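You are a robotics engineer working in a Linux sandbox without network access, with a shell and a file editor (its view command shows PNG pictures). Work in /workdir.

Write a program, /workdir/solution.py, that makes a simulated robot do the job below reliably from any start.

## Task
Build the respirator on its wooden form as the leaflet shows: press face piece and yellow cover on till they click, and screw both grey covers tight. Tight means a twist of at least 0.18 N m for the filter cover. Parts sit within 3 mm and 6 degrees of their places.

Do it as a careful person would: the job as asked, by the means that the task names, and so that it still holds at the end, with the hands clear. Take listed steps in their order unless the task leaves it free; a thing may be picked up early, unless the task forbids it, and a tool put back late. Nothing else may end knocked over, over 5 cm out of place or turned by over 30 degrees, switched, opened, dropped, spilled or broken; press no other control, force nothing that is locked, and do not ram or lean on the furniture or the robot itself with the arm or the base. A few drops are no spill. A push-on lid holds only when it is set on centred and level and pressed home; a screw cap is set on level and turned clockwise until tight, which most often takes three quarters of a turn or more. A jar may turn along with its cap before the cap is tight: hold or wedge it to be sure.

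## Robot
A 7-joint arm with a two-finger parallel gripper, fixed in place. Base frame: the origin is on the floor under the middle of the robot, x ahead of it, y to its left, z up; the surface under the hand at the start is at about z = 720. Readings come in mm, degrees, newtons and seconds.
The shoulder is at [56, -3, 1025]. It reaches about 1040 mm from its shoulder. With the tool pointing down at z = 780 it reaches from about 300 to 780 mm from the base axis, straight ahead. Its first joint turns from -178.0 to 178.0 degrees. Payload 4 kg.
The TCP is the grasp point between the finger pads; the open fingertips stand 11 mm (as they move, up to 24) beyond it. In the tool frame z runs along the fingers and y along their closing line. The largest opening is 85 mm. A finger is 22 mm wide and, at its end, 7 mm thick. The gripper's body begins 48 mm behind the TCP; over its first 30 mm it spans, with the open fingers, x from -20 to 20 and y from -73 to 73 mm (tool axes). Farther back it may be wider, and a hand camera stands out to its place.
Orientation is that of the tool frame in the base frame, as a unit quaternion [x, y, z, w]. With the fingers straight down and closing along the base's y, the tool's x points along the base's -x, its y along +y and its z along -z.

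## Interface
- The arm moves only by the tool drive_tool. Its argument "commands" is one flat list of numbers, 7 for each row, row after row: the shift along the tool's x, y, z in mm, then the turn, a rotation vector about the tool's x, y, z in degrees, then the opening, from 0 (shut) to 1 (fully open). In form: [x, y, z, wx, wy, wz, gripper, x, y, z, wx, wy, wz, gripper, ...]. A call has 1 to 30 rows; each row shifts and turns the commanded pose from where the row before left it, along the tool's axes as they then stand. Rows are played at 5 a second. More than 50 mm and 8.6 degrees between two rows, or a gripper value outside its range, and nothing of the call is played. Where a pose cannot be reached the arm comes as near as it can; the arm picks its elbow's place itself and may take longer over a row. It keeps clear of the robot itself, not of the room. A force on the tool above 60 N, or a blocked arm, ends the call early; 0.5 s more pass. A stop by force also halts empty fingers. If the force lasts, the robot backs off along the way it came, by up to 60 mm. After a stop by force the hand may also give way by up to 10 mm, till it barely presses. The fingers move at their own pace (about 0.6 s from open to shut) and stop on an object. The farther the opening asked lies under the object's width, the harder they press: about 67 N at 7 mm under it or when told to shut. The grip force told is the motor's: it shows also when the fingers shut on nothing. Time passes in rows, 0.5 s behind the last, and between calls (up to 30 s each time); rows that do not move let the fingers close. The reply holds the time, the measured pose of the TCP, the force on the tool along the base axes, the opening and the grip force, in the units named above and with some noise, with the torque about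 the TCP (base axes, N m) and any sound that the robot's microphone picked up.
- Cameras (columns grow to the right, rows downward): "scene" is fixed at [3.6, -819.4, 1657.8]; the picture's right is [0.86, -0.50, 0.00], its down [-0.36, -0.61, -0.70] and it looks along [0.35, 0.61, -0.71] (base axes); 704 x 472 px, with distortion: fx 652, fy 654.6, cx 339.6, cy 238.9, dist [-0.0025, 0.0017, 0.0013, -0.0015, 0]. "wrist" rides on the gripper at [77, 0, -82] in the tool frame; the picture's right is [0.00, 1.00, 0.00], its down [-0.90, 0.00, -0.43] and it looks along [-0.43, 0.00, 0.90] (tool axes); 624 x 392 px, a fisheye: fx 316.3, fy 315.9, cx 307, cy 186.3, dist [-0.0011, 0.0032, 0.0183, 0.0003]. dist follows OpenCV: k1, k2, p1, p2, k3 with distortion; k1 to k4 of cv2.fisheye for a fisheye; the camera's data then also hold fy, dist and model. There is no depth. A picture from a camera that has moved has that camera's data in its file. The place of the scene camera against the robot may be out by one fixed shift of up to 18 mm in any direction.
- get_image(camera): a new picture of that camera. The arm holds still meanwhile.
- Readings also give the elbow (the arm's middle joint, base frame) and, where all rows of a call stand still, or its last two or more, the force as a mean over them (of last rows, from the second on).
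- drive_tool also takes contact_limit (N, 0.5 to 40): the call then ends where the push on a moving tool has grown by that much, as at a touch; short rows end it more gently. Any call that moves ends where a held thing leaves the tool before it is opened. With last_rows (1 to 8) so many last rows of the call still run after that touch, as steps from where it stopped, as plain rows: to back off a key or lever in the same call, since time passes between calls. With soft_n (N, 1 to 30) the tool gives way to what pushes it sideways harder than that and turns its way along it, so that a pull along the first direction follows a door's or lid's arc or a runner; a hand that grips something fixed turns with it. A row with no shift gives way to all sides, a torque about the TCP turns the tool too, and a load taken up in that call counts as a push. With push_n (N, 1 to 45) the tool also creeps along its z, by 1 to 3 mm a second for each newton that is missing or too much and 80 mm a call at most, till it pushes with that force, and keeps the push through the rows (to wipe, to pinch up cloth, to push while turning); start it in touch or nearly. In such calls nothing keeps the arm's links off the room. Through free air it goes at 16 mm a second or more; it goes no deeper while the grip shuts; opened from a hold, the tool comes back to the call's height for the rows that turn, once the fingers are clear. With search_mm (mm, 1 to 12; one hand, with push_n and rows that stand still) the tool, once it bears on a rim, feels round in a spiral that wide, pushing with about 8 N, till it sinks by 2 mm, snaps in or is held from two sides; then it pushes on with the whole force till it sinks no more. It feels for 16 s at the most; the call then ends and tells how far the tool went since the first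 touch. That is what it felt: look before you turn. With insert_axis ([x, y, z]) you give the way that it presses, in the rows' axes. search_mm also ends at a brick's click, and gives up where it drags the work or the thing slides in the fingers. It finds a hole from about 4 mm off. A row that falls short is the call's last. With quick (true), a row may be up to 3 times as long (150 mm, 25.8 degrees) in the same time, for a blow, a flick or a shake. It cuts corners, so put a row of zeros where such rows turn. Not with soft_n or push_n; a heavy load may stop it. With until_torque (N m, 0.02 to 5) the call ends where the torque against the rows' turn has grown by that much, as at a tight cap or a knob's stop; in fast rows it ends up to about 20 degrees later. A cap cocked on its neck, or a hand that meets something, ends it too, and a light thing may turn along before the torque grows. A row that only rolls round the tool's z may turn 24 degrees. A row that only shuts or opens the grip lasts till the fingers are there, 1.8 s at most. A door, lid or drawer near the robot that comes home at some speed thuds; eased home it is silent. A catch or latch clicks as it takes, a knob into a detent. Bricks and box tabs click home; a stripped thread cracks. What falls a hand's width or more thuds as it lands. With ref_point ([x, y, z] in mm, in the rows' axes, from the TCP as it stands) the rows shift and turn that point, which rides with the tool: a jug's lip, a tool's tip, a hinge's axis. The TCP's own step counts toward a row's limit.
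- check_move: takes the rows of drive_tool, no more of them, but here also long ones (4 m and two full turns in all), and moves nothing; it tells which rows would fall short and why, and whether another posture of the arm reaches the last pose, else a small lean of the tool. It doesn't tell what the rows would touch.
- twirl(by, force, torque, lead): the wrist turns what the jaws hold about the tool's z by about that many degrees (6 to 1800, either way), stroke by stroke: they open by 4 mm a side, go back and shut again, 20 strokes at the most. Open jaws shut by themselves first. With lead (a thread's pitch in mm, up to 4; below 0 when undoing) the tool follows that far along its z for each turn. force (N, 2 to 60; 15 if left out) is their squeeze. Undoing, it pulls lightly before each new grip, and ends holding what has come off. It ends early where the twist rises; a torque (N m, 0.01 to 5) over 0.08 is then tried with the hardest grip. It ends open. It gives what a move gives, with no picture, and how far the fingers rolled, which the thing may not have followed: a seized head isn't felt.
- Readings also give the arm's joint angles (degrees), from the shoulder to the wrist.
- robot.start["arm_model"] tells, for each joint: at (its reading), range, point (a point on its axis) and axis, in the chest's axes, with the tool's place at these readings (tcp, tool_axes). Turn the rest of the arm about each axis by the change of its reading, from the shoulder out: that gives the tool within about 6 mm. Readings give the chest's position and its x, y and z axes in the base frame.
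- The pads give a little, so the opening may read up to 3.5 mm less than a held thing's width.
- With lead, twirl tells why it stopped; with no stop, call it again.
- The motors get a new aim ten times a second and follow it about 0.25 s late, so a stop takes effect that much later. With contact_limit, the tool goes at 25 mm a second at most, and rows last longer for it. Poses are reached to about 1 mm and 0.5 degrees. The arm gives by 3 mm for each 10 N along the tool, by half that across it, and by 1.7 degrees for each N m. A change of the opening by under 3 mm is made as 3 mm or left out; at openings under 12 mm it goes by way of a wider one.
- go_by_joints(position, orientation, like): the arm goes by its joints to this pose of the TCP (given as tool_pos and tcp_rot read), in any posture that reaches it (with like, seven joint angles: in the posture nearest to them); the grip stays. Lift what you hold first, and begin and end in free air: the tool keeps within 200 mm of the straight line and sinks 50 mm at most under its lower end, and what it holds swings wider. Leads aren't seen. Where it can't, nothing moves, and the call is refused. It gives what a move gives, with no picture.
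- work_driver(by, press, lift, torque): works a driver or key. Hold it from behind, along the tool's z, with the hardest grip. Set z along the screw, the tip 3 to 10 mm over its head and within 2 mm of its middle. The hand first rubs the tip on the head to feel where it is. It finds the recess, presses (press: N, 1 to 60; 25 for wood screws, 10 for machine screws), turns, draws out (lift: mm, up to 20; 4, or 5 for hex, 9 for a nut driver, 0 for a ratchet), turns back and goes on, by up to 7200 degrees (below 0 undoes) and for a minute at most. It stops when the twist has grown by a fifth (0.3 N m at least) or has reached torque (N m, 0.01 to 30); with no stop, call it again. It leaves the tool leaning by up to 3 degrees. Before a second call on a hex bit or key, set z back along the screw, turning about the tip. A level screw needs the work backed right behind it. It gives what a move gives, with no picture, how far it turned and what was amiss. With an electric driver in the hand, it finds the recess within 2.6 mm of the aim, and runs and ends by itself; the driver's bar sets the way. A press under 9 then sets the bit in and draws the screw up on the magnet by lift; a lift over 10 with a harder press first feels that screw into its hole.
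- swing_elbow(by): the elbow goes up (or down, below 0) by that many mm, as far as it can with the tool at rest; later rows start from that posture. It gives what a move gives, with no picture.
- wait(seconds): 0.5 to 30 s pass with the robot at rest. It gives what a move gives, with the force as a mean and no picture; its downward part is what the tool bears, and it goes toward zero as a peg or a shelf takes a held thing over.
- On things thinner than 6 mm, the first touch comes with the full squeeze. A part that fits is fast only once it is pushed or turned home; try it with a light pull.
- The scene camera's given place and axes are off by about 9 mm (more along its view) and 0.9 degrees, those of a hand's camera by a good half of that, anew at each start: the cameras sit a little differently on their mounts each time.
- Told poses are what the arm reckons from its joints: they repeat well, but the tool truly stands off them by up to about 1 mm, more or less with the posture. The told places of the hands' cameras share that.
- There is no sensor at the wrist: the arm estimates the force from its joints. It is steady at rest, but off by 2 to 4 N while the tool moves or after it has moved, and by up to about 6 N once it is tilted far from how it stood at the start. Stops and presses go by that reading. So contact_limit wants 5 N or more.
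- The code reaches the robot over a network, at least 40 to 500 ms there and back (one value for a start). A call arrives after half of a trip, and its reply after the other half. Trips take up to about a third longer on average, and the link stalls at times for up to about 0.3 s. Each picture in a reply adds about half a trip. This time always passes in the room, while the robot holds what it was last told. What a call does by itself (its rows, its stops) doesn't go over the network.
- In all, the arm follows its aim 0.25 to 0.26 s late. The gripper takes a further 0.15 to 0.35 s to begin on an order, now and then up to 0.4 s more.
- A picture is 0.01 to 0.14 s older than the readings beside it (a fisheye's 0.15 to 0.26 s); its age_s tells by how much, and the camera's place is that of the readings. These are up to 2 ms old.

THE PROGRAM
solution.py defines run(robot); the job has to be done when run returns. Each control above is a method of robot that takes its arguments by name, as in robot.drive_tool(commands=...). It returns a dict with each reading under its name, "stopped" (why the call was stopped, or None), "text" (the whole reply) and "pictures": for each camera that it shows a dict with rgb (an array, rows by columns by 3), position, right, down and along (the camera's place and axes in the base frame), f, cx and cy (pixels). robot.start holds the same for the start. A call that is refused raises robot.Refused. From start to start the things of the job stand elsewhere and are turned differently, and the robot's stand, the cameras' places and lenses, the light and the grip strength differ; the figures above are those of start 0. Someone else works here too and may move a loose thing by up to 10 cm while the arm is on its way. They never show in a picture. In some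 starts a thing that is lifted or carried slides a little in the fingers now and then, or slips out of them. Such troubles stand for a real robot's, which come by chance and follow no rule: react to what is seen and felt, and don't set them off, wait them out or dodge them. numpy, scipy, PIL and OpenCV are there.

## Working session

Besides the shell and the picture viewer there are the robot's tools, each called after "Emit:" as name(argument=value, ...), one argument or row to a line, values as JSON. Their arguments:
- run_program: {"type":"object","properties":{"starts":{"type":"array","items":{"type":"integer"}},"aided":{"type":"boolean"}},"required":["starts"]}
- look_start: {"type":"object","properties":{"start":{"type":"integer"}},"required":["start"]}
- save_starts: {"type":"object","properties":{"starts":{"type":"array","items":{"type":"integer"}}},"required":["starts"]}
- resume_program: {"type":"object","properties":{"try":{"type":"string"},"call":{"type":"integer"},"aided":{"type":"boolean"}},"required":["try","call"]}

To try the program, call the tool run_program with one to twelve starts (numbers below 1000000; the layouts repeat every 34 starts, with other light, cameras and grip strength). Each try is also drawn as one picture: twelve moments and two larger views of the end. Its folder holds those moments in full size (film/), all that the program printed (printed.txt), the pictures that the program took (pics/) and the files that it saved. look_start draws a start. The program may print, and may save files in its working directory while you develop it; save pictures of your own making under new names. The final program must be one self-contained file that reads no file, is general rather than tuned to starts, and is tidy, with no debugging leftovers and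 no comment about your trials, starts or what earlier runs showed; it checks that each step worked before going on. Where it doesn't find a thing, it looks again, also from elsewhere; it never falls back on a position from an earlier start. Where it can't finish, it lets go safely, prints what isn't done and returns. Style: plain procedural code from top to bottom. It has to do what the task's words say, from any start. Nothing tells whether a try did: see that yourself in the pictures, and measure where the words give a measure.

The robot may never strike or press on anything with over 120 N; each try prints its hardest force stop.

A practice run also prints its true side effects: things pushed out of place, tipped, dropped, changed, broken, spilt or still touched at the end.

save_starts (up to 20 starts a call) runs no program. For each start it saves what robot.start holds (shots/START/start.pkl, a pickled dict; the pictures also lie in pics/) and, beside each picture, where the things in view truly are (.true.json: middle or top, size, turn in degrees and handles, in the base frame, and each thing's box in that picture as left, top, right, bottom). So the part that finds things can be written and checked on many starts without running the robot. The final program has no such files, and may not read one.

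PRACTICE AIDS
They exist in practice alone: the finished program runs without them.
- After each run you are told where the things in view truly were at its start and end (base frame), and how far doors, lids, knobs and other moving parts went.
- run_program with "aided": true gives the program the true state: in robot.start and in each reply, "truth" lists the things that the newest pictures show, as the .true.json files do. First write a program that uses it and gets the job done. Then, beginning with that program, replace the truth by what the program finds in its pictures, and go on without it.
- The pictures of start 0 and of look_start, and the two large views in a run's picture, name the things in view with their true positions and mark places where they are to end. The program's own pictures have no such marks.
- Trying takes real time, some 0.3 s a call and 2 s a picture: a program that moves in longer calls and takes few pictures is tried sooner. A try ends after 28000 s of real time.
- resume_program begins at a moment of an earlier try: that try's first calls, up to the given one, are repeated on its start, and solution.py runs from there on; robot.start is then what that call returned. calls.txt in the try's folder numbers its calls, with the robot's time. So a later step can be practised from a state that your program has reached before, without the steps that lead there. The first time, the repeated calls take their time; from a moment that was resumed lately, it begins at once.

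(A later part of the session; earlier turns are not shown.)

```bash
cd /workdir && grep -v "plan_grip\|next_part\|  approach\| grip \|build" runs/016_start0/log.txt | cut -c1-190
```

```text
  23.6    fit board view [1] d [0.5 0.8 0.  2.6 0.  0. ] q 0.31
  23.6 calibrate [[ 510. -105.  720.   85.    0.    0.]] -> [ 510.6 -100.7  720.   359.8    0.     0. ]
  44.5 find_leaflet [[[{},{},{}],[{},{},{}]]] -> [691.3 -96.5 720.  349.  221.4]
  44.5 survey [0] -> None
  44.5 parts {'valve disc': 3, 'filter': 2, 'grey cover': 2, 'yellow cover': 1, 'face piece': 1}
  56.1    found face piece [13] [412.3 181.9  35.4] truth [[409.0, 180.0]]
  59.4    found face piece [14] [413.  181.8  35.5] truth [[409.0, 180.0]]
  59.4 approach [face piece,[412.3 181.9 720.   35.4   0.    0. ]] -> [413.  181.8 720.   35.5   0.    0. ]
  65.3    reply [412.8 181.3 794.7] F [-1.2, 0.7, 0.7] Tz 0.21 w 42.9 |  | None []
  71.5    held truth [508.0, -101.0, 813.0] 0 [782.0, 844.0] believed [ 511.6 -100.7  782.1   -0.     0.     0.1]
  71.5    fit face piece view [15] d [-0.6 -0.6 -0.3 -0.1  0.   0.7] q 0.81
  71.5 check_hold [{}] -> 0.85
  72.9    reply [ 511.6 -100.5  845.1] F [-0.4, 0.9, -0.2] Tz 0.22 w 43.7 |  | None []
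  77.8    reply [ 512.6 -100.4  808.9] F [-1.9, 1.2, 0.5] Tz 0.12 w 43.7 | in row 20: the force on the tool changed by as much as was asked | None []
  77.8 lower [face piece,None] -> -0.61
  80.6    reply [ 512.8 -100.6  808.7] F [-6.4, 1.8, 21.4] Tz 0.11 w 43.7 |  | None []
  83.4    reply [ 512.9 -100.7  808.6] F [-9.7, 2.5, 33.2] Tz 0.11 w 43.7 |  | None []
  86.2    reply [ 512.4 -100.7  807.7] F [-13.2, 3.3, 44.2] Tz 0.14 w 43.7 |  | snap []
  87.0    reply [ 512.4 -100.7  807.7] F [-12.7, 3.0, 42.9] Tz 0.24 w 43.7 |  | None []
  87.0 press [] -> True
  94.2    fit face piece view [16, 17] d [ 0.9 -0.5  0.7  0.2 -0.3  0.1] q 0.84
  94.2 inspect [face piece,None] -> [[ 513.3 -101.2  733.7  360.    -0.3    0.1],True]
 100.4    found valve disc [18] [400.3 -53.    0. ] [445.5  33.4   0. ] truth [[400.0, -53.0], [445.0, 33.0]]
 103.0    found valve disc [19] [400.6 -52.9   0. ] [445.9  33.6   0. ] truth [[400.0, -53.0], [445.0, 33.0]]
 103.0 approach [valve disc,[399.5 -53.2 720.    0.    0.    0. ]] -> [400.6 -52.9 720.    0.    0.    0. ]
 111.9    held truth [513.0, -57.0, 831.0] 0 [822.0, 840.0] believed [513.4 -57.3 822.1  -1.5  -0.   -0.2]
 111.9    fit squeezed valve view [20] d [-0.2 -0.2  0.   0.   0.   0. ] q 0.85
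 111.9 check_hold [{}] -> 0.30
 111.9    fit face piece view [20] d [-0.9  0.   0.  -0.7  0.   0. ] q 0.72
 116.4    reply [513.2 -57.1 814.8] F [-2.2, 0.9, -1.5] Tz 0.12 w 6.2 | in row 8: the force on the tool changed by as much as was asked | None []
 116.4 lower [valve disc,0] -> 1.80
 122.1    fit seated valve view [21, 22] d [0.6 0.3 1.3 0.  1.6 1.7] q 0.87
 122.1 inspect [valve disc,0] -> [[513.4 -56.8 780.6 359.3   1.6   1.7],True]
 127.7    found valve disc [23] [445.3  32.9   0. ] truth [[512.0, -57.0], [445.0, 33.0]]
 130.0    found valve disc [24] [445.2  32.8   0. ] truth [[512.0, -57.0], [445.0, 33.0]]
 130.0 approach [valve disc,[445.1  32.5 720.    0.    0.    0. ]] -> [445.2  32.8 720.    0.    0.    0. ]
 139.4    held truth [513.0, -145.0, 831.0] 0 [822.0, 840.0] believed [ 513.7 -145.5  821.8   -4.9    0.     0. ]
 139.4    fit squeezed valve view [25] d [-0.4  0.3 -0.   0.   0.   0. ] q 0.82
 139.4 check_hold [{}] -> 0.49
 139.4    fit face piece view [25] d [-0.4  0.7  0.   0.1  0.   0. ] q 0.67
 143.9    reply [ 513.3 -145.   814.9] F [-0.7, 0.4, 0.3] Tz 0.29 w 6.2 | in row 8: the force on the tool changed by as much as was asked | None []
 143.9 lower [valve disc,1] -> 1.80
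 145.8    reply [ 513.3 -145.   815. ] F [-0.4, 0.4, 0.4] Tz 0.29 w 17.9 |  | None []
 146.8    reply [ 513.2 -144.1  850.3] F [-1.8, 0.6, -1.2] Tz 0.22 w 17.9 |  | None []
 149.7    fit seated valve view [26, 27] d [ 0.8 -0.6  2.1  0.   0.7  1.8] q 0.84
 149.7 inspect [valve disc,1] -> [[ 513.7 -145.   781.4  360.1    0.7    1.8],False]
 156.0    found valve disc [28] [599.8  96.    0. ] truth [[599.0, 97.0]]
 158.3    found valve disc [29] [599.7  95.9   0. ] truth [[599.0, 97.0]]
 158.3 approach [valve disc,[600.7  95.7 720.    0.    0.    0. ]] -> [599.7  95.9 720.    0.    0.    0. ]
 169.8    held truth [460.0, -100.0, 831.0] 0 [822.0, 840.0] believed [ 460.6 -100.9  822.1  -10.2   -0.1    0.1]
 169.8    fit squeezed valve view [30] d [ 0. -0. -0.  0.  0.  0.] q 0.84
 169.8 check_hold [{}] -> 0.04
 169.8    fit face piece view [30] d [-0.2  0.2  0.  -0.1  0.   0. ] q 0.78
 172.1    reply [ 460.7 -100.6  822.6] F [-1.6, 0.9, 0.1] Tz 0.26 w 6.2 |  | None []
 173.9    reply [ 461.1 -100.9  818.1] F [-0.6, 0.8, 0.1] Tz 0.27 w 6.2 | in row 6: the force on the tool changed by as much as was asked | None []
 181.5    reply [ 458.7 -101.9  812.3] F [-1.7, 1.2, -0.3] Tz 0.14 w 6.2 | in row 5: it sank and bears again, or is held from two sides | None []
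 181.5 lower [valve disc,2] -> -0.29
 187.1    fit seated valve view [31, 32] d [-0.4 -0.5  1.2  0.   0.4  1. ] q 0.78
 187.1 inspect [valve disc,2] -> [[ 460.7 -101.4  780.5  359.9    0.4    1. ],True]
 190.3    reply [ 471.1 -100.6  919.8] F [-1.2, 1.5, -0.6] Tz 0.26 w 84.6 |  | None []
 193.1    found filter [33] [ 332.  -163.2    0. ] truth [[331.0, -163.0]]
 195.3    found filter [34] [ 331.8 -163.6    0. ] truth [[331.0, -163.0]]
 195.3 approach [filter,[ 331.3 -161.   720.     0.     0.     0. ]] -> [ 331.8 -163.6  720.     0.     0.     0. ]
 206.8    held truth [511.0, -57.0, 832.0] 0 [821.0, 844.0] believed [512.8 -57.2 821.7  30.5   0.4  -0.2]
 206.8    fit filter view [35] d [ 0.5 -0.6  1.7  0.  -0.  -0.4] q 0.98
 206.8 check_hold [{}] -> 1.86
 211.4    reply [512.2 -56.9 818.2] F [0.4, 1.7, 0.1] Tz 0.18 w 47.6 | in row 11: the force on the tool changed by as much as was asked | None []
 211.4 lower [filter,0] -> 1.69
 217.1    fit filter view [36, 37] d [-1.2  0.2  0.   0.  -0.1  1. ] q 0.77
 217.1 inspect [filter,0] -> [[511.7 -57.  783.  359.3  -0.1   1. ],True]
 223.8    found filter [38] [ 446.6 -358.9    0. ] truth [[447.0, -358.0]]
 225.0    reply [ 446.3 -358.5  825. ] F [-1.1, 1.2, -0.8] Tz 0.21 w 66.3 |  | None []
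 226.0    found filter [39] [ 446.9 -359.2    0. ] truth [[447.0, -358.0]]
 226.0 approach [filter,[ 447.  -357.9  720.     0.     0.     0. ]] -> [ 446.9 -359.2  720.     0.     0.     0. ]
 237.5    held truth [512.0, -144.0, 833.0] 0 [822.0, 844.0] believed [ 512.7 -144.3  821.9   42.6   -0.3   -0.1]
 237.5    fit filter view [40] d [ 1.1 -0.6  1.8  0.  -0.  -0.4] q 0.94
 237.5 check_hold [{}] -> 2.20
 242.1    reply [ 512.4 -144.1  817.6] F [-2.1, 1.3, 1.6] Tz 0.26 w 47.2 | in row 11: the force on the tool changed by as much as was asked | None []
 242.1 lower [filter,1] -> 1.70
 243.9    reply [ 512.4 -144.1  817.6] F [-1.6, 1.5, 0.7] Tz 0.27 w 58.5 |  | None []
 247.2    fit filter view [41, 42] d [-0.6  0.   0.7  0.  -0.6  0.7] q 0.77
 247.2 inspect [filter,1] -> [[ 512.4 -144.4  783.7  360.1   -0.6    0.7],True]
 253.4    found grey cover [43] [ 595.3 -256.8    0. ] truth [[595.0, -256.0]]
 254.7    reply [ 595.3 -255.9  814.9] F [-1.0, 0.9, -0.4] Tz 0.25 w 76.4 |  | None []
 255.7    found grey cover [44] [ 595.4 -257.1    0. ] truth [[595.0, -256.0]]
 255.7 approach [grey cover,[ 595.4 -256.1  720.     0.     0.     0. ]] -> [ 595.4 -257.1  720.     0.     0.     0. ]
 267.4    held truth [512.0, -56.0, 834.0] 0 [822.0, 846.0] believed [512.8 -56.4 821.9  25.7   0.3   0.3]
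 267.4    fit grey cover view [45] d [ 1.1 -0.1  1.2  0.  -0.  -0.3] q 0.71
 267.4 check_hold [{}] -> 1.60
 272.0    reply [512.4 -56.5 815.3] F [-2.0, 1.5, -1.0] Tz 0.12 w 59.3 | in row 11: the force on the tool changed by as much as was asked | None []
 272.0 lower [grey cover,0] -> 1.19
 333.8    reply [513.  -56.3 810.6] F [-1.5, 1.3, -0.5] Tz 0.14 w 72.9 | t at the wrist rose to the torque asked for | None ['fingers rolled: 721.0']
 337.3    reply [513.1 -56.5 810.8] F [-0.1, 2.0, 1.4] Tz 0.94 w 58.9 |  | None []
 340.1 screw [0] -> 0.94
 345.6    fit grey cover view [46, 47] d [ 1.   0.3  0.9  0.  -0.  -0.6] q 0.82
 345.6 inspect [grey cover,0] -> [[513.8 -56.9 785.2 359.3  -0.   -0.6],True]
 352.0    found grey cover [48] [ 342.9 -276.9    0. ] truth [[342.0, -276.0]]
 354.3    found grey cover [49] [ 342.3 -276.8    0. ] truth [[342.0, -276.0]]
 354.3 approach [grey cover,[ 342.  -275.3  720.     0.     0.     0. ]] -> [ 342.3 -276.8  720.     0.     0.     0. ]
 365.8    held truth [513.0, -144.0, 833.0] 0 [821.0, 845.0] believed [ 513.6 -144.6  821.8   43.7    0.2   -0.3]
 365.8    fit grey cover view [50] d [ 1.1 -0.3  1.3  0.  -0.  -0.2] q 0.69
 365.8 check_hold [{}] -> 1.78
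 370.0    reply [ 512.1 -144.7  815.3] F [-0.9, 0.8, 0.4] Tz 0.09 w 58.9 | in row 10: the force on the tool changed by as much as was asked | None []
 370.0 lower [grey cover,1] -> 1.13
 432.2    reply [ 512.1 -144.8  810.7] F [-0.8, 0.7, -0.8] Tz 0.11 w 72.9 | t at the wrist rose to the torque asked for | None ['fingers rolled: 705.0']
 435.5    reply [ 511.6 -144.8  810.8] F [-0.7, -0.1, 1.2] Tz 0.9 w 59.3 |  | None []
 438.3 screw [1] -> 0.90
 442.5    reply [ 512.8 -144.1  842.6] F [-1.6, 1.4, -0.5] Tz 0.22 w 84.6 |  | None []
 443.8    fit grey cover view [51, 52] d [-0.9 -0.7  0.5  0.  -0.  -0.1] q 0.79
 443.8 inspect [grey cover,1] -> [[ 512.1 -145.1  784.8  360.1   -0.    -0.1],True]
 451.0    found yellow cover [53] [ 582.3 -371.8    0. ] truth [[582.0, -371.0]]
 453.4    found yellow cover [54] [ 582.4 -371.9    0. ] truth [[582.0, -371.0]]
 453.4 approach [yellow cover,[ 582.6 -370.6  720.     0.     0.     0. ]] -> [ 582.4 -371.9  720.     0.     0.     0. ]
 466.3    held truth [461.0, -101.0, 838.0] 0 [827.0, 848.0] believed [ 461.4 -100.9  822.    34.9   -0.1   -0.2]
 466.3    fit yellow cover view [55] d [-1.2 -0.6  1.2  0.   0.   0.5] q 0.52
 466.3    fit yellow cover view [55] d [ 2.6 -0.6 -1.4  0.   0.   0.6] q 0.51
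 466.3    fit yellow cover view [55] d [-0.4 -0.3  5.3  0.  -0.  -4.6] q 0.55
 466.3    fit yellow cover view [55] d [ 0.8 -0.5  5.7  0.  -0.  -5.4] q 0.63
 466.3    fit yellow cover view [55] d [ 0.6 -0.1  5.   0.  -0.  -2.2] q 0.59
 466.3    fit yellow cover view [55] d [ 0.9 -0.7  5.   0.  -0.  -0.6] q 0.67
 466.3    fit yellow cover view [55] d [-0.5 -0.6  4.5  0.  -0.  -0.4] q 0.47
 466.3    fit yellow cover view [55] d [ 0.2 -0.6  5.   0.   0.   0.2] q 0.48
 466.3    fit yellow cover view [55] d [-0.1 -0.8 -1.   0.  -0.  -0.2] q 0.58
 466.3    fit yellow cover view [55] d [ 0.4 -0.8 -0.4  0.   0.   0.7] q 0.53
 466.3 check_hold [{}] -> 5.14
 470.9    reply [ 461.1 -100.2  810.7] F [-1.5, 1.1, -0.3] Tz 0.02 w 37.8 | in row 6: the force on the tool changed by as much as was asked | None []
 479.4    reply [460.5 -99.4 805.4] F [-1.1, 1.6, 1.1] Tz 0.15 w 37.8 | in row 5: it sank and bears again, or is held from two sides | None []
 479.4 lower [yellow cover,2] -> 0.22
 482.2    reply [460.6 -99.4 803.9] F [-4.0, 1.1, 21.7] Tz 0.13 w 37.8 |  | snap []
 483.0    reply [460.7 -99.4 803.9] F [-3.3, 0.9, 19.9] Tz 0.16 w 37.8 |  | None []
 483.0 press [] -> True
 489.0    fit yellow cover view [56, 57] d [ 0.3  1.   1.3  0.  -0.2 -0.5] q 0.86
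 489.0 inspect [yellow cover,2] -> [[461.4 -99.9 780.3 359.9  -0.2  -0.5],True]
```

```bash
cd /workdir; wc -l src/*.py; cat src/p0_head.py src/p1_arm.py
```

```text
   98 src/p0_head.py
  107 src/p1_arm.py
  112 src/p2_cam.py
  100 src/p3_fit.py
   95 src/p4_survey.py
   95 src/p5_find.py
  206 src/p6_take.py
  194 src/p7_build.py
 1007 total
"""Build the respirator on its wooden form, in the order of the leaflet.

Lengths are in mm, angles in degrees, places in the base frame. A pose of a part is
[x, y, z of its foot, turn, tilt about x, tilt about y]. The hand's heading is the
direction in which its camera looks across the table.
"""
import cv2
import numpy as np
from scipy.ndimage import gaussian_filter1d
from scipy.optimize import least_squares
from scipy.spatial.transform import Rotation

TABLE = 720.0
CAMERA_AT = np.array([77.0, 0.0, -82.0])
BOARD_HALF, BOARD_THICK, FORM_TOP = 84.9, 9.8, 43.5
CUP_APART, OUTLET_BACK = 44.0, 52.0
LEAFLET_WIDE, LEAFLET_TALL, LEAFLET_DEEP, LEAFLET_LEAN = 420.0, 265.0, 195.0, 30.0
NEAR, FAR, WHOLE = 1, -1, 0

# Round edges of each part: ahead, left, radius, height, and the half that the camera sees.
RINGS = {
    "valve disc": [(0, 0, 12.5, 1.8, FAR), (0, 0, 12.5, 0.1, NEAR)],
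    "seated valve": [(0, 0, 12.5, 1.8, WHOLE), (0, 0, 3.9, 18, WHOLE)],
    "filter": [(0, 0, 24, 21.8, FAR), (0, 0, 23.9, 19.2, NEAR), (0, 0, 24, 0.6, NEAR), (0, 0, 9, 22, WHOLE)],
    "grey cover": [(0, 0, 29.5, 23.7, FAR), (0, 0, 29.5, 0, NEAR), (0, 0, 27.6, 23.7, WHOLE),
                   (0, 0, 19.3, 23.7, WHOLE), (0, 0, 16.6, 23.7, WHOLE), (0, 0, 8.2, 23.7, WHOLE)],
    "yellow cover": [(0, 0, 19.1, 21, FAR), (0, 0, 19.1, 1, NEAR), (0, 0, 17, 21.8, WHOLE)],
    "cup": [(0, 0, 27, 61.3, FAR), (0, 0, 26.8, 42.3, NEAR), (0, 0, 24.7, 61.3, FAR),
            (0, 0, 24.6, 50.7, FAR), (0, 0, 12.9, 47, FAR), (0, 0, 13.9, 50.2, NEAR)],
    "outlet": [(0, 0, 16.3, 53.8, FAR), (0, 0, 13, 47, FAR), (0, 0, 14, 54.6, NEAR),
               (0, 0, 16.5, 46.8, NEAR), (0, 0, 19.3, 43.2, NEAR)],
}
SOCKETS = [("cup", 0, CUP_APART), ("cup", 0, -CUP_APART), ("outlet", -OUTLET_BACK, 0)]
RINGS["face piece"] = [(ahead, left, *ring[2:]) for kind, ahead, left in SOCKETS for ring in RINGS[kind]]

# How each part looks from above at a height: colour, weight, and patches (ahead, left, inner and outer radius).
PATTERNS = {
    "valve disc": (2, [("orange", 1, [(0, 0, 0, 12.5)]), ("orange", -1, [(0, 0, 15, 24)])]),
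    "filter": (22, [("pink", 1, [(0, 0, 9, 24)]), ("pink", -1, [(0, 0, 26, 36)])]),
    "grey cover": (23, [("ribbed", 1, [(0, 0, 0, 29.5)]), ("ribbed", -1, [(0, 0, 33, 43)])]),
    "yellow cover": (21, [("yellow", 1, [(0, 0, 0, 19)]), ("yellow", -1, [(0, 0, 21, 31)])]),
    "face piece": (58, [
        ("black", 0.6, [(0, -CUP_APART, 0, 27), (0, CUP_APART, 0, 27), (-OUTLET_BACK, 0, 0, 17), (-12, 0, 0, 18)]),
        ("blue", 0.4, [(32, 0, 0, 18), (-32, -27, 0, 9), (-32, 27, 0, 9)]),
        ("black", -0.4, [(36, 0, 0, 24), (-38, -34, 0, 16), (-38, 34, 0, 16), (0, -84, 0, 12), (0, 84, 0, 12)])]),
}

# Opening to come with, height of the fingertips over the foot, opening to shut to, width held, opening to let go.
GRIPS = {
    "face piece": (58, 52.5, 0, 43.3, 58), "valve disc": (30, 9.5, 0, 7, 18), "filter": (66, 13.5, 44, 47.3, 58),
    "grey cover": (76, 6, 0, 59.3, 74), "yellow cover": (56, 7, 0, 37.9, 52),
}

# Heights of each part's foot over the table: clear of what it must pass, set on, and home.
LEVELS = {
    "face piece": (50, 14.5, 13), "valve disc": (70, 59.3, 59.3), "filter": (80, 63, 63),
    "grey cover": (88, 70.7, 64.3), "yellow cover": (71, 60.5, 59),
}
TALL = {"face piece": 61.5, "valve disc": 18, "filter": 22, "grey cover": 23.7, "yellow cover": 21.7}

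# Hue range and least saturation of each colour, against the white of the table.
COLOURS = {
    "wood": (24, 46, 0.22), "orange": (8, 38, 0.55), "yellow": (41, 62, 0.45),
    "pink": (305, 350, 0.3), "blue": (195, 222, 0.25),
}

state = {}


class Unfinished(Exception):
    """The job cannot go on."""


class Setback(Exception):
    """A try at a step went wrong; the step can be begun again."""


def unit(angle):
    return np.array([np.cos(np.radians(angle)), np.sin(np.radians(angle))])


def bearing(vector):
    return np.degrees(np.arctan2(vector[1], vector[0]))


def wrap(angle):
    return (angle + 180) % 360 - 180


def rotation(vector):
    return Rotation.from_rotvec(vector, degrees=True).as_matrix()


def beside(pose, ahead, left):
    """The point on the plan that lies so far ahead and to the left of a pose."""
    return pose[:2] + ahead * unit(pose[3]) + left * unit(pose[3] + 90)


# ---------------------------------------------------------------- the arm

def tool_axes(heading, lean=0.0):
    """Fingers down; a positive lean swings their tips toward the heading."""
    return rotation([0, 0, heading]) @ rotation([0, -lean, 0]) @ np.diag([-1.0, 1.0, -1.0])


def tip_length(opening):
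    """How far the fingertips stand beyond the TCP at an opening."""
    return np.interp(opening, [0, 13, 25, 38, 50, 59, 72, 85], [24, 24.3, 23.9, 22.8, 21, 19, 15.5, 11])


def note(reply):
    state["reply"] = reply
    state["at"] = np.array(reply["tool_pos"], float)
    state["axes"] = Rotation.from_quat(reply["tcp_rot"]).as_matrix()
    state["heard"] += [line for line in reply["text"].splitlines() if line.startswith("heard")]
    return reply


def outward(place):
    """The heading at which the wrist is in the middle of its range over a place."""
    return bearing(place[:2] - state["shoulder"][:2]) + 180


def adopt_pose():
    """Take the measured pose as the commanded one, with the wrist's winding."""
    axes, roll = state["axes"], state["reply"]["joint angles"][6]
    heading = bearing(axes[:, 1]) - 90
    turn = wrap(heading - outward(state["at"]))
    if abs(turn) > 90 and turn * roll < 0:
        turn += 360 * np.sign(roll)
    state["aim"], state["aim_axes"] = state["at"].copy(), axes
    state["heading"] = outward(state["at"]) + turn
    state["lean"] = np.degrees(np.arcsin(axes[:2, 2] @ unit(heading)))
    state["opening"] = min(85.0, state["reply"]["grip_width"])


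def move(place=None, heading=None, lean=None, opening=None, step=40.0, rest=0, **options):
    """Go in a straight line; the heading is reached the way that the wrist allows."""
    start, axes = state["aim"], state["aim_axes"]
    place = start if place is None else np.array(place, float)
    heading = state["heading"] + (0 if heading is None else wrap(heading - state["heading"]))
    if abs(heading - outward(place)) > 188:
        heading = outward(place) + wrap(heading - outward(place))
    lean = state["lean"] if lean is None else lean
    if opening is not None:
        state["opening"] = opening
    way, turn, tip = place - start, heading - state["heading"], lean - state["lean"]
    count = int(np.ceil(max(np.linalg.norm(way) / step, np.hypot(turn, tip) / 8, 1)))
    rows, poses = [], [axes]
    for i in range(1, count + 1):
        poses.append(tool_axes(state["heading"] + turn * i / count, state["lean"] + tip * i / count))
        spin = Rotation.from_matrix(poses[-2].T @ poses[-1]).as_rotvec(degrees=True)
        rows.append([*(poses[-2].T @ way / count), *spin, state["opening"] / 85])
    rows += [[0, 0, 0, 0, 0, 0, state["opening"] / 85]] * rest
    for first in range(0, len(rows), 30):
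        commands = [float(value) for row in rows[first:first + 30] for value in row]
        reply = note(state["robot"].drive_tool(commands=commands, **options))
        if reply["stopped"]:
            break
    state.update(aim=place, aim_axes=poses[-1], heading=heading, lean=lean)
    if reply["stopped"] or "push_n" in options:
        opening = state["opening"]
        if abs(turn) + abs(tip) > 1 or "until_torque" in options:
            adopt_pose()
        elif "push_n" in options or not way.any():
            state["aim"] = state["at"].copy()
        else:
            state["aim"] = start + way * (way @ (state["at"] - start)) / (way @ way)
        state["opening"] = opening
    return reply


def rise(height, **options):
    return move([*state["aim"][:2], height], **options)


def reachable(place, axes):
    span = np.linalg.norm(place - state["hand_length"] * axes[:, 2] - state["shoulder"])
    return state["span"][0] <= span <= state["span"][1]


def measure_arm(start):
    """Shoulder, hand length and the comfortable range from shoulder to wrist."""
    model = start["arm_model"]
    points = np.array(model["point"]) + start["chest position"]
    state["shoulder"] = np.array([*points[0, :2], points[1, 2]])
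    state["hand_length"] = np.linalg.norm(np.array(model["tcp"]) - model["point"][5])
    upper, fore = np.linalg.norm(points[3] - points[1]), np.linalg.norm(points[5] - points[3])
    state["span"] = [np.linalg.norm(upper * unit(0) + fore * unit(bend)) for bend in (142, 26)]


def unwind(place):
    """Go by the joints into the plain posture, elbow up and camera outward."""
    heading = outward(place)
    try:
        note(state["robot"].go_by_joints(
            position=[float(value) for value in place],
            orientation=Rotation.from_matrix(tool_axes(heading)).as_quat().tolist(),
            like=[float(heading - 180), 20.0, 0.0, 85.0, 0.0, 75.0, 0.0]))
    except state["robot"].Refused:
        move(place, heading, 0)
        return
    state.update(aim=np.array(place, float), aim_axes=tool_axes(heading), heading=heading, lean=0.0)
```

```bash
cd /workdir; cat src/p2_cam.py src/p3_fit.py
```

```text
# ---------------------------------------------------------------- pictures

def make_view(picture):
    """A picture with its colours referred to the white of the table."""
    left, _, right = np.linalg.svd(np.array([picture["right"], picture["down"], picture["along"]], float).T)
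    rgb = picture["rgb"].astype(np.float32)
    least = rgb.min(axis=2)
    rgb /= np.median(rgb[least >= np.percentile(least, 88)], axis=0)
    return {**picture, "told_axes": left @ right, "rgb": rgb, "tone": np.sqrt(rgb + 0.01),
            "hsv": cv2.cvtColor(cv2.GaussianBlur(rgb, (0, 0), 0.7), cv2.COLOR_RGB2HSV),
            "hand": (state["at"], state["axes"], state["reply"]["grip_width"])}


def look(camera="wrist"):
    return make_view(state["robot"].get_image(camera=camera)["pictures"][camera])


def camera_pose(view):
    """The told pose of a camera; for the wrist, with its mounting error taken out."""
    axes = view["told_axes"]
    if view["model"] != "fisheye":
        return np.array(view["position"], float), axes
    place = view["hand"][0] + view["hand"][1] @ CAMERA_AT
    return place + axes @ state["mount"][:3], axes @ rotation(state["mount"][3:])


def project(view, points):
    place, axes = camera_pose(view)
    local = (points - place) @ axes
    across, k = np.hypot(local[..., 0], local[..., 1]) + 1e-9, view["dist"]
    if view["model"] == "fisheye":
        angle = np.arctan2(across, local[..., 2])
        square = angle * angle
        scale = angle * (1 + square * (k[0] + square * (k[1] + square * (k[2] + square * k[3])))) / across
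    else:
        scale = 1 / np.maximum(local[..., 2], 1)
    return np.stack([view["cx"] + view["f"] * scale * local[..., 0],
                     view["cy"] + view["fy"] * scale * local[..., 1]], axis=-1)


def sample(image, pixels, method=cv2.INTER_LINEAR):
    pixels = pixels.astype(np.float32)
    return cv2.remap(image, pixels[..., 0], pixels[..., 1], method)


def open_part(view):
    """Where the picture shows the room and not the fingers."""
    if "open" not in view:
        view["open"] = np.zeros(view["rgb"].shape[:2], np.float32)
        view["open"][4:-4, 4:-4] = 1
        if view["model"] == "fisheye":
            place, axes, opening = view["hand"]
            tip, inner = tip_length(opening), opening / 2
            for side in (-1, 1):
                for shape in ([(inner - 1, tip), (inner + 8, tip), (inner - 1, -25), (inner + 8, -25)],
                              [(inner + 5, tip - 12), (inner + 16, tip - 12), (inner, -30), (inner + 22, -30)]):
                    corners = np.array([[x, side * y, z] for y, z in shape for x in (-11.5, 11.5)])
                    outline = cv2.convexHull(project(view, place + corners @ axes.T).astype(np.int32))
                    cv2.fillConvexPoly(view["open"], outline, 0)
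            knuckles = int(project(view, place + axes @ [15, inner, tip - 34])[1])
            columns = np.abs(np.arange(view["open"].shape[1]) - view["cx"]) > 2.4 * inner
            view["open"][knuckles:, columns] = 0
    return view["open"]


def coloured(view, colour):
    hue, saturation, value = cv2.split(view["hsv"])
    if colour == "ribbed":
        window = cv2.getStructuringElement(cv2.MORPH_ELLIPSE, (9, 9))
        mask = (saturation * value < 0.1) & (value < 0.74) & (cv2.erode(value, window) < 0.68 * cv2.dilate(value, window))
    elif colour == "black":
        mask = (value < 0.5) & (saturation * value < 0.07)
    elif colour == "bright":
        mask = saturation * value > 0.14
    elif colour == "white":
        mask = (saturation < 0.16) & (value > 0.5)
    else:
        low, high, least = COLOURS[colour]
        mask = (hue > low) & (hue < high) & (saturation > least) & (value > 0.08)
    return mask.astype(np.float32)


def plan_grid(centre, half, pitch, height):
    steps = np.arange(-half, half + 1e-6, pitch)
    x, y = np.meshgrid(centre[0] + steps, centre[1] + steps)
    return np.stack([x, y, np.full_like(x, height)], axis=-1)


def share(plan, seen, shape):
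    """For each place, the share of a shape laid there that has a colour, and that is seen."""
    shape = shape.astype(np.float32) / shape.sum()
    cover = cv2.filter2D(seen, -1, shape, borderType=cv2.BORDER_CONSTANT)
    return cv2.filter2D(plan * seen, -1, shape, borderType=cv2.BORDER_CONSTANT) / np.maximum(cover, 0.05), cover


def spot_form(view):
    """Score and rough pose of the wooden square that is best seen in a picture."""
    grid = plan_grid([450, 0], 800, 5, TABLE + BOARD_THICK)
    pixels = project(view, grid)
    wood, seen = sample(coloured(view, "wood"), pixels), sample(open_part(view), pixels)
    local, best = plan_grid([0, 0], 165, 5, 0)[..., :2], (0.0, None)
    for turn in range(0, 90, 5):
        reach = np.maximum(np.abs(local @ unit(turn)), np.abs(local @ unit(turn + 90)))
        inside, cover = share(wood, seen, reach < BOARD_HALF)
        around, cover_around = share(wood, seen, (reach > BOARD_HALF) & (reach < BOARD_HALF + 30))
        score = (inside - 1.5 * around) * (cover > 0.7) * (cover_around > 0.6)
        if score.max() > best[0]:
            x, y, _ = grid.reshape(-1, 3)[score.argmax()]
            best = (score.max(), np.array([x, y, TABLE, turn, 0, 0]))
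    return best


# ---------------------------------------------------------------- fitting outlines to edges

def pose_axes(pose):
    return rotation([pose[4], pose[5], 0]) @ rotation([0, 0, pose[3]])


def outline(kind, eye):
    """Points on the edges of a thing and their outward normals, for an eye in its own frame."""
    points, normals = [], []
    if kind == "board":
        for side in range(0, 360, 90):
            normal = np.array([*unit(side), 0])
            height = 0 if eye @ normal > BOARD_HALF else BOARD_THICK
            for along in np.linspace(-78, 78, 40):
                points.append(BOARD_HALF * normal + [*(along * unit(side + 90)), height])
                normals.append(normal)
    elif kind == "form":
        cos, sin = unit(np.arange(0, 360, 4))
        points = np.stack([56.2 * cos - 1.7, 37.6 * sin * (1 - 0.39 * cos), np.full_like(cos, FORM_TOP)], axis=1)
        normals = np.cross(np.roll(points, -1, axis=0) - np.roll(points, 1, axis=0), [0, 0, 1])
    elif kind == "squeezed valve":
        cos, sin = unit(np.arange(-60, 61, 4))
        points = np.concatenate([np.stack([12.5 * cos, 10.2 * sin, 0 * cos + z], axis=1) for z in (0, 2)])
        normals = points * [10.2 ** 2, 12.5 ** 2, 0]
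    else:
        for ahead, left, radius, height, side in RINGS[kind]:
            for angle in np.linspace(0, 360, int(30 + 1.5 * radius), endpoint=False):
                normal = np.array([*unit(angle), 0])
                point = radius * normal + [ahead, left, height]
                if side * (normal @ (eye - point)) >= 0:
                    points.append(point)
                    normals.append(normal)
    return np.array(points), np.array(normals) / np.linalg.norm(normals, axis=1, keepdims=True)


def find_edges(view, kind, pose, reach, slack):
    """Match an outline to a picture: shift it by up to reach pixels, then each point by up to slack."""
    axes = pose_axes(pose)
    points, normals = outline(kind, (camera_pose(view)[0] - pose[:3]) @ axes)
    pixels = project(view, pose[:3] + points @ axes.T)
    along = project(view, pose[:3] + (points + 0.1 * np.cross(normals, [0, 0, 1])) @ axes.T) - pixels
    along /= np.linalg.norm(along, axis=1, keepdims=True)
    across = along[:, ::-1] * [-1, 1]
    seen = sample(open_part(view), pixels[None])[0] > 0.9
    steps = np.arange(-reach - slack - 2, reach + slack + 2.01, 0.25)
    lines = pixels[:, None] + steps[:, None] * across[:, None]
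    profile = sum(sample(view["tone"], lines + k * along[:, None], cv2.INTER_CUBIC) for k in (-1, 0, 1)) / 3
    slope = 4 * gaussian_filter1d(profile, 2.5, axis=1, order=1)
    strength = np.linalg.norm(slope + 1.0 * (slope - slope.mean(axis=2, keepdims=True)), axis=2) * seen[:, None]
    shifts = plan_grid([0, 0], reach, 0.5, 0)[..., :2].reshape(-1, 2)
    offsets = shifts[np.linalg.norm(shifts, axis=1) <= reach] @ across.T
    each = np.arange(len(points))
    votes = np.sqrt(strength)[each, np.rint((offsets - steps[0]) * 4).astype(int)].sum(axis=1)
    window = np.abs(steps - offsets[votes.argmax()][:, None]) <= slack
    best = np.clip((strength * window).argmax(axis=1), 1, len(steps) - 2)
    before, peak, after = (strength[each, best + k] for k in (-1, 0, 1))
    offset = steps[best] + 0.125 * np.clip((before - after) / (before - 2 * peak + after - 1e-9), -1, 1)
    weight = np.clip(peak / 0.06, 0, 1) * (peak >= before) * (peak >= after) * (peak > 0.008)
    return {"view": view, "points": points, "pixels": pixels + offset[:, None] * across,
            "across": across, "weight": weight, "seen": seen}


def misfit(edges, pose):
    pixels = project(edges["view"], pose[:3] + edges["points"] @ pose_axes(pose).T)
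    return ((pixels - edges["pixels"]) * edges["across"]).sum(axis=1)


def fit(views, kind, guess, freedom, reach=10, calibrate=False):
    """Refine a pose from pictures, and tell what share of the outline lies on edges.

    freedom holds, row by row, the changes of pose that are to be expected. With
    calibrate, the wrist camera's mounting error is refined along with the pose.
    """
    freedom, count = np.array(freedom, float), len(freedom)
    mount_spread = np.array([5, 5, 8, 0.6, 0.6, 0.6])
    values = np.concatenate([np.zeros(count), state["mount"] / mount_spread if calibrate else []])

    def apply(values):
        if calibrate:
            state["mount"] = values[count:] * mount_spread
        return guess + values[:count] @ freedom

    def errors(values):
        pose = apply(values)
        scaled = np.concatenate([misfit(edges, pose) * edges["weight"] for edges in found]) / spread
        return np.concatenate([np.sign(scaled) * np.sqrt(np.log1p(scaled ** 2)), values])

    for shift, slack in ((reach, max(2, reach / 4)), (min(reach, 3), 2), (1, 1.5), (0.5, 1.25)):
        found = [find_edges(view, kind, apply(values), shift, slack) for view in views]
        spread = max(0.5, shift / 3)
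        values = least_squares(errors, values, max_nfev=25).x
    pose = apply(values)
    hits = sum(((np.abs(misfit(edges, pose)) < 0.9) * (edges["weight"] > 0.3)).sum() for edges in found)
    return pose, hits / max(sum(edges["seen"].sum() for edges in found), 20)


def on_table(turning=False):
    return [[20, 0, 0, 0, 0, 0], [0, 20, 0, 0, 0, 0]] + turning * [[0, 0, 0, 10, 0, 0]]
```

```bash
cd /workdir; cat src/p4_survey.py src/p5_find.py
```

```text
# ---------------------------------------------------------------- getting to know the table

def look_from(place, height, heading):
    """Take a picture with the camera over a place, or as near to that as the arm reaches."""
    axes = tool_axes(heading)
    target = np.array([*(place - (axes @ CAMERA_AT)[:2]), height])
    for _ in range(60):
        if reachable(target, axes):
            break
        away = target[:2] - state["shoulder"][:2]
        target[:2] += 8 * np.sign(450 - np.linalg.norm(away)) * away / np.linalg.norm(away)
    move(target, heading, 0, rest=1)
    return look()


def find_form(start):
    """Rough pose of the form: from the first pictures, else from a sweep over the table."""
    score, form = max((spot_form(make_view(picture)) for picture in start["pictures"].values()), key=lambda f: f[0])
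    directions = [0, 35, -35, 70, -70]
    for _ in range(len(directions) + 1):
        place = form[:2] if score > 0.55 else state["shoulder"][:2] + 480 * unit(directions.pop(0))
        heading = outward(place)
        if "unwound" not in state:
            state["unwound"] = True
            unwind(np.array([*(state["shoulder"][:2] - 430 * unit(heading)), TABLE + 300]))
        score, form = spot_form(look_from(place - 70 * unit(heading), TABLE + 290, heading))
        if score > 0.7 and np.linalg.norm(form[:2] - place) < 120:
            return form
        if score <= 0.55:
            score, form = spot_form(look("scene"))
        if score <= 0.55 and not directions:
            break
    raise Unfinished("the wooden form was not found")


def calibrate(form):
    """Look at the form from several sides: that gives its pose and the camera's mounting error."""
    views = []
    for turn, height, aside in ((0, 250, 0), (-90, 150, 0), (0, 120, -100), (0, 120, 100), (90, 150, 0)):
        heading = outward(form) + turn
        place = form[:2] - 0.25 * (height + 80) * unit(heading) + aside * unit(heading + 90)
        views.append(look_from(place, TABLE + height, heading))
    form, _ = fit(views[:1], "board", form, on_table(True), reach=16)
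    form, _ = fit(views, "board", form, on_table(True), reach=24, calibrate=True)
    form, quality = fit(views, "board", form, on_table(True), reach=4, calibrate=True)
    if quality < 0.6:
        raise Unfinished("the wooden form was not seen clearly")
    ways = [form + [0, 0, 0, turn, 0, 0] for turn in range(0, 360, 90)]
    return max(ways, key=lambda way: sum(find_edges(view, "form", way, 1, 1)["weight"].sum() for view in views))


def sight_lines(view, pixels):
    place, axes = camera_pose(view)
    lens = np.array([[view["f"], 0, view["cx"]], [0, view["fy"], view["cy"]], [0, 0, 1]])
    flat = cv2.fisheye.undistortPoints(np.array(pixels).reshape(-1, 1, 2), lens, np.array(view["dist"]))[:, 0]
    ways = np.column_stack([flat, np.ones(len(flat))]) @ axes.T
    return place, ways / np.linalg.norm(ways, axis=1, keepdims=True)


def triangulate(one, other):
    """The points in space of the marks that two wrist pictures have in common."""
    marks = [cv2.SIFT_create(contrastThreshold=0.02).detectAndCompute(
        np.clip(230 * view["tone"].mean(axis=2), 0, 255).astype(np.uint8), open_part(view).astype(np.uint8))
        for view in (one, other)]
    pairs = [best for best, second in cv2.BFMatcher().knnMatch(marks[0][1], marks[1][1], k=2)
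             if best.distance < 0.8 * second.distance]
    if not pairs:
        return np.zeros((0, 3))
    start, ways = sight_lines(one, [marks[0][0][pair.queryIdx].pt for pair in pairs])
    end, other_ways = sight_lines(other, [marks[1][0][pair.trainIdx].pt for pair in pairs])
    normals = np.cross(ways, other_ways)
    sines = np.linalg.norm(normals, axis=1) + 1e-9
    depths = (np.cross(end - start, other_ways) * normals).sum(axis=1) / sines ** 2
    meet = (np.abs(normals @ (end - start)) < 1.5 * sines) & (depths > 100) & (sines > 0.07)
    return (start + depths[:, None] * ways)[meet]


def find_leaflet(rows):
    """The middle of the leaflet's lower edge, the way that it leans, and its half width."""
    points = np.concatenate([triangulate(*pair) for row in rows for pair in zip(row, row[1:])])
    points = points[(points[:, 2] > TABLE + 30) & (points[:, 2] < TABLE + LEAFLET_TALL)]
    face, pose = points[:0], None
    for turn in range(360):
        feet = points[:, :2] @ unit(turn) - (points[:, 2] - TABLE) * np.tan(np.radians(LEAFLET_LEAN))
        together = np.abs(feet - feet[:, None]) < 4
        if len(feet) and together.sum(axis=1).max() > len(face):
            chosen = together[together.sum(axis=1).argmax()]
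            face, pose = points[chosen], np.array([*(feet[chosen].mean() * unit(turn)), TABLE, turn])
    if len(face) < 25:
        return None
    right, left = np.sort(face[:, :2] @ unit(pose[3] + 90))[[1, -2]]
    pose[:2] = beside(pose, 0, (left + right) / 2)
    return np.array([*pose, max(LEAFLET_WIDE - (left - right) / 2, (left - right) / 2 + 5)])


# ---------------------------------------------------------------- finding parts

def by_leaflet(points):
    """How far points lie behind the leaflet's face, beyond its side edges, and above the table."""
    pose = state["leaflet"]
    offsets, height = points[..., :2] - pose[:2], points[..., 2] - TABLE
    return (offsets @ unit(pose[3]) - height * np.tan(np.radians(LEAFLET_LEAN)),
            np.abs(offsets @ unit(pose[3] + 90)) - pose[4], height)


def in_sight(view, points):
    """Which points of a grid are in the picture, with neither fingers nor leaflet in front."""
    eye = camera_pose(view)[0]
    depth, eye_depth = by_leaflet(points)[0], by_leaflet(eye)[0]
    _, aside, height = by_leaflet(points + (depth / (depth - eye_depth + 1e-9))[..., None] * (eye - points))
    hidden = (depth * eye_depth < 0) & (aside < 0) & (height < LEAFLET_TALL)
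    return sample(open_part(view), project(view, points)) * ~hidden


def patch_shape(patches, turn, pitch):
    half = pitch * np.ceil(max(np.hypot(ahead, left) + outer for ahead, left, _, outer in patches) / pitch)
    local, shape = plan_grid([0, 0], half, pitch, 0)[..., :2], False
    for ahead, left, inner, outer in patches:
        distance = np.linalg.norm(local - ahead * unit(turn) - left * unit(turn + 90), axis=-1)
        shape = shape | ((distance >= inner) & (distance < outer))
    return shape


def colour_plans(views, colours, grid):
    """How much of each colour the pictures show on a grid, steep views counting most, and what is seen."""
    plans, seen = dict.fromkeys(colours, 0), 0
    for view in views:
        eye, pixels = camera_pose(view)[0], project(view, grid)
        steep = (eye[2] - grid[..., 2]) / np.linalg.norm(grid - eye, axis=-1)
        weight = in_sight(view, grid) * (steep ** 4).astype(np.float32)
        plans = {colour: plan + weight * sample(coloured(view, colour), pixels) for colour, plan in plans.items()}
        seen = seen + weight
    return {colour: plan / (seen + 1e-6) for colour, plan in plans.items()}, (seen > 0.03).astype(np.float32)


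def spot(views, kind, centre, half, foot=TABLE):
    """Scores and rough poses of what looks like a part in some pictures, the best first."""
    height, pattern = PATTERNS[kind]
    pitch, turns = (4.0, range(0, 360, 10)) if kind == "face piece" else (2.5, [0])
    grid = plan_grid(centre, half, pitch, foot + height)
    plans, seen = colour_plans(views, [colour for colour, _, _ in pattern], grid)
    scores = []
    for turn in turns:
        shares = [share(plans[colour], seen, patch_shape(patches, turn, pitch)) for colour, _, patches in pattern]
        scores.append(sum(part[1] * found for part, (found, _) in zip(pattern, shares)) * (shares[0][1] > 0.75))
    score, turn = np.max(scores, axis=0), np.array(turns)[np.argmax(scores, axis=0)]
    peaks = (score == cv2.dilate(score, np.ones((15, 15)))) & (score > 0.3)
    found = [(value, np.array([*point[:2], foot, angle, 0, 0]))
             for value, point, angle in zip(score[peaks], grid[peaks], turn[peaks])]
    return sorted(found, key=lambda each: -each[0])


def find_parts(views, kind, centre, half):
    """Poses of the parts of a kind that stand on the table around a place."""
    poses = []
    for score, pose in spot(views, kind, centre, half)[:8]:
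        showing = [view for view in views if in_sight(view, pose[None, None, :3] + [0, 0, 10]).all()]
        nearest = sorted(showing, key=lambda view: np.linalg.norm(camera_pose(view)[0] - pose[:3]))[:2]
        if score < 0.42 or not nearest:
            continue
        blur = 4 * nearest[0]["f"] / np.linalg.norm(camera_pose(nearest[0])[0] - pose[:3])
        turns = (-10, -6, -2, 2, 6, 10) if kind == "face piece" else (0,)
        pose, quality = max((fit(nearest, kind, pose + [0, 0, 0, turn, 0, 0], on_table(len(turns) > 1), np.ceil(blur))
                             for turn in turns), key=lambda each: each[1])
        if score * quality > 0.33 and all(np.linalg.norm(pose[:2] - other[:2]) > 15 for other in poses):
            poses.append(pose)
    return poses


def survey(sweep):
    """Look over the table on both sides of the form, for the leaflet, the parts and free room."""
    form, rows = state["form"], []
    ahead, stops = ((-20, (380, 290, 200)), (-130, (450, 300, 150)), (70, (500, 400, 100)))[sweep % 3]
    for side in (-1, 1):
        rows.append([look_from(beside(form, ahead, side * left), TABLE + 300, form[3] - side * 90)
                     for left in stops[::-side]])
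    views = rows[0] + rows[1] + [look_from(beside(form, 100, 0), TABLE + 300, form[3] + 180)]
    if state["leaflet"] is None:
        state["leaflet"] = find_leaflet(rows)
    if state["leaflet"] is None:
        return
    state["parts"] = {kind: find_parts(views, kind, form, 600) for kind in PATTERNS}
    grid = plan_grid(form, 500, 5, TABLE + 10)
    plans, seen = colour_plans(views, ["white"], grid)
    room = 5 * cv2.distanceTransform(((plans["white"] > 0.6) * seen).astype(np.uint8), cv2.DIST_L2, 5)
    span = np.linalg.norm(grid[..., :2] - state["shoulder"][:2], axis=-1)
    usable = (span > 320) & (span < 640) & (by_leaflet(grid)[0] < -70)
    state["room"] = np.column_stack([grid[usable][:, :2], room[usable]])
```

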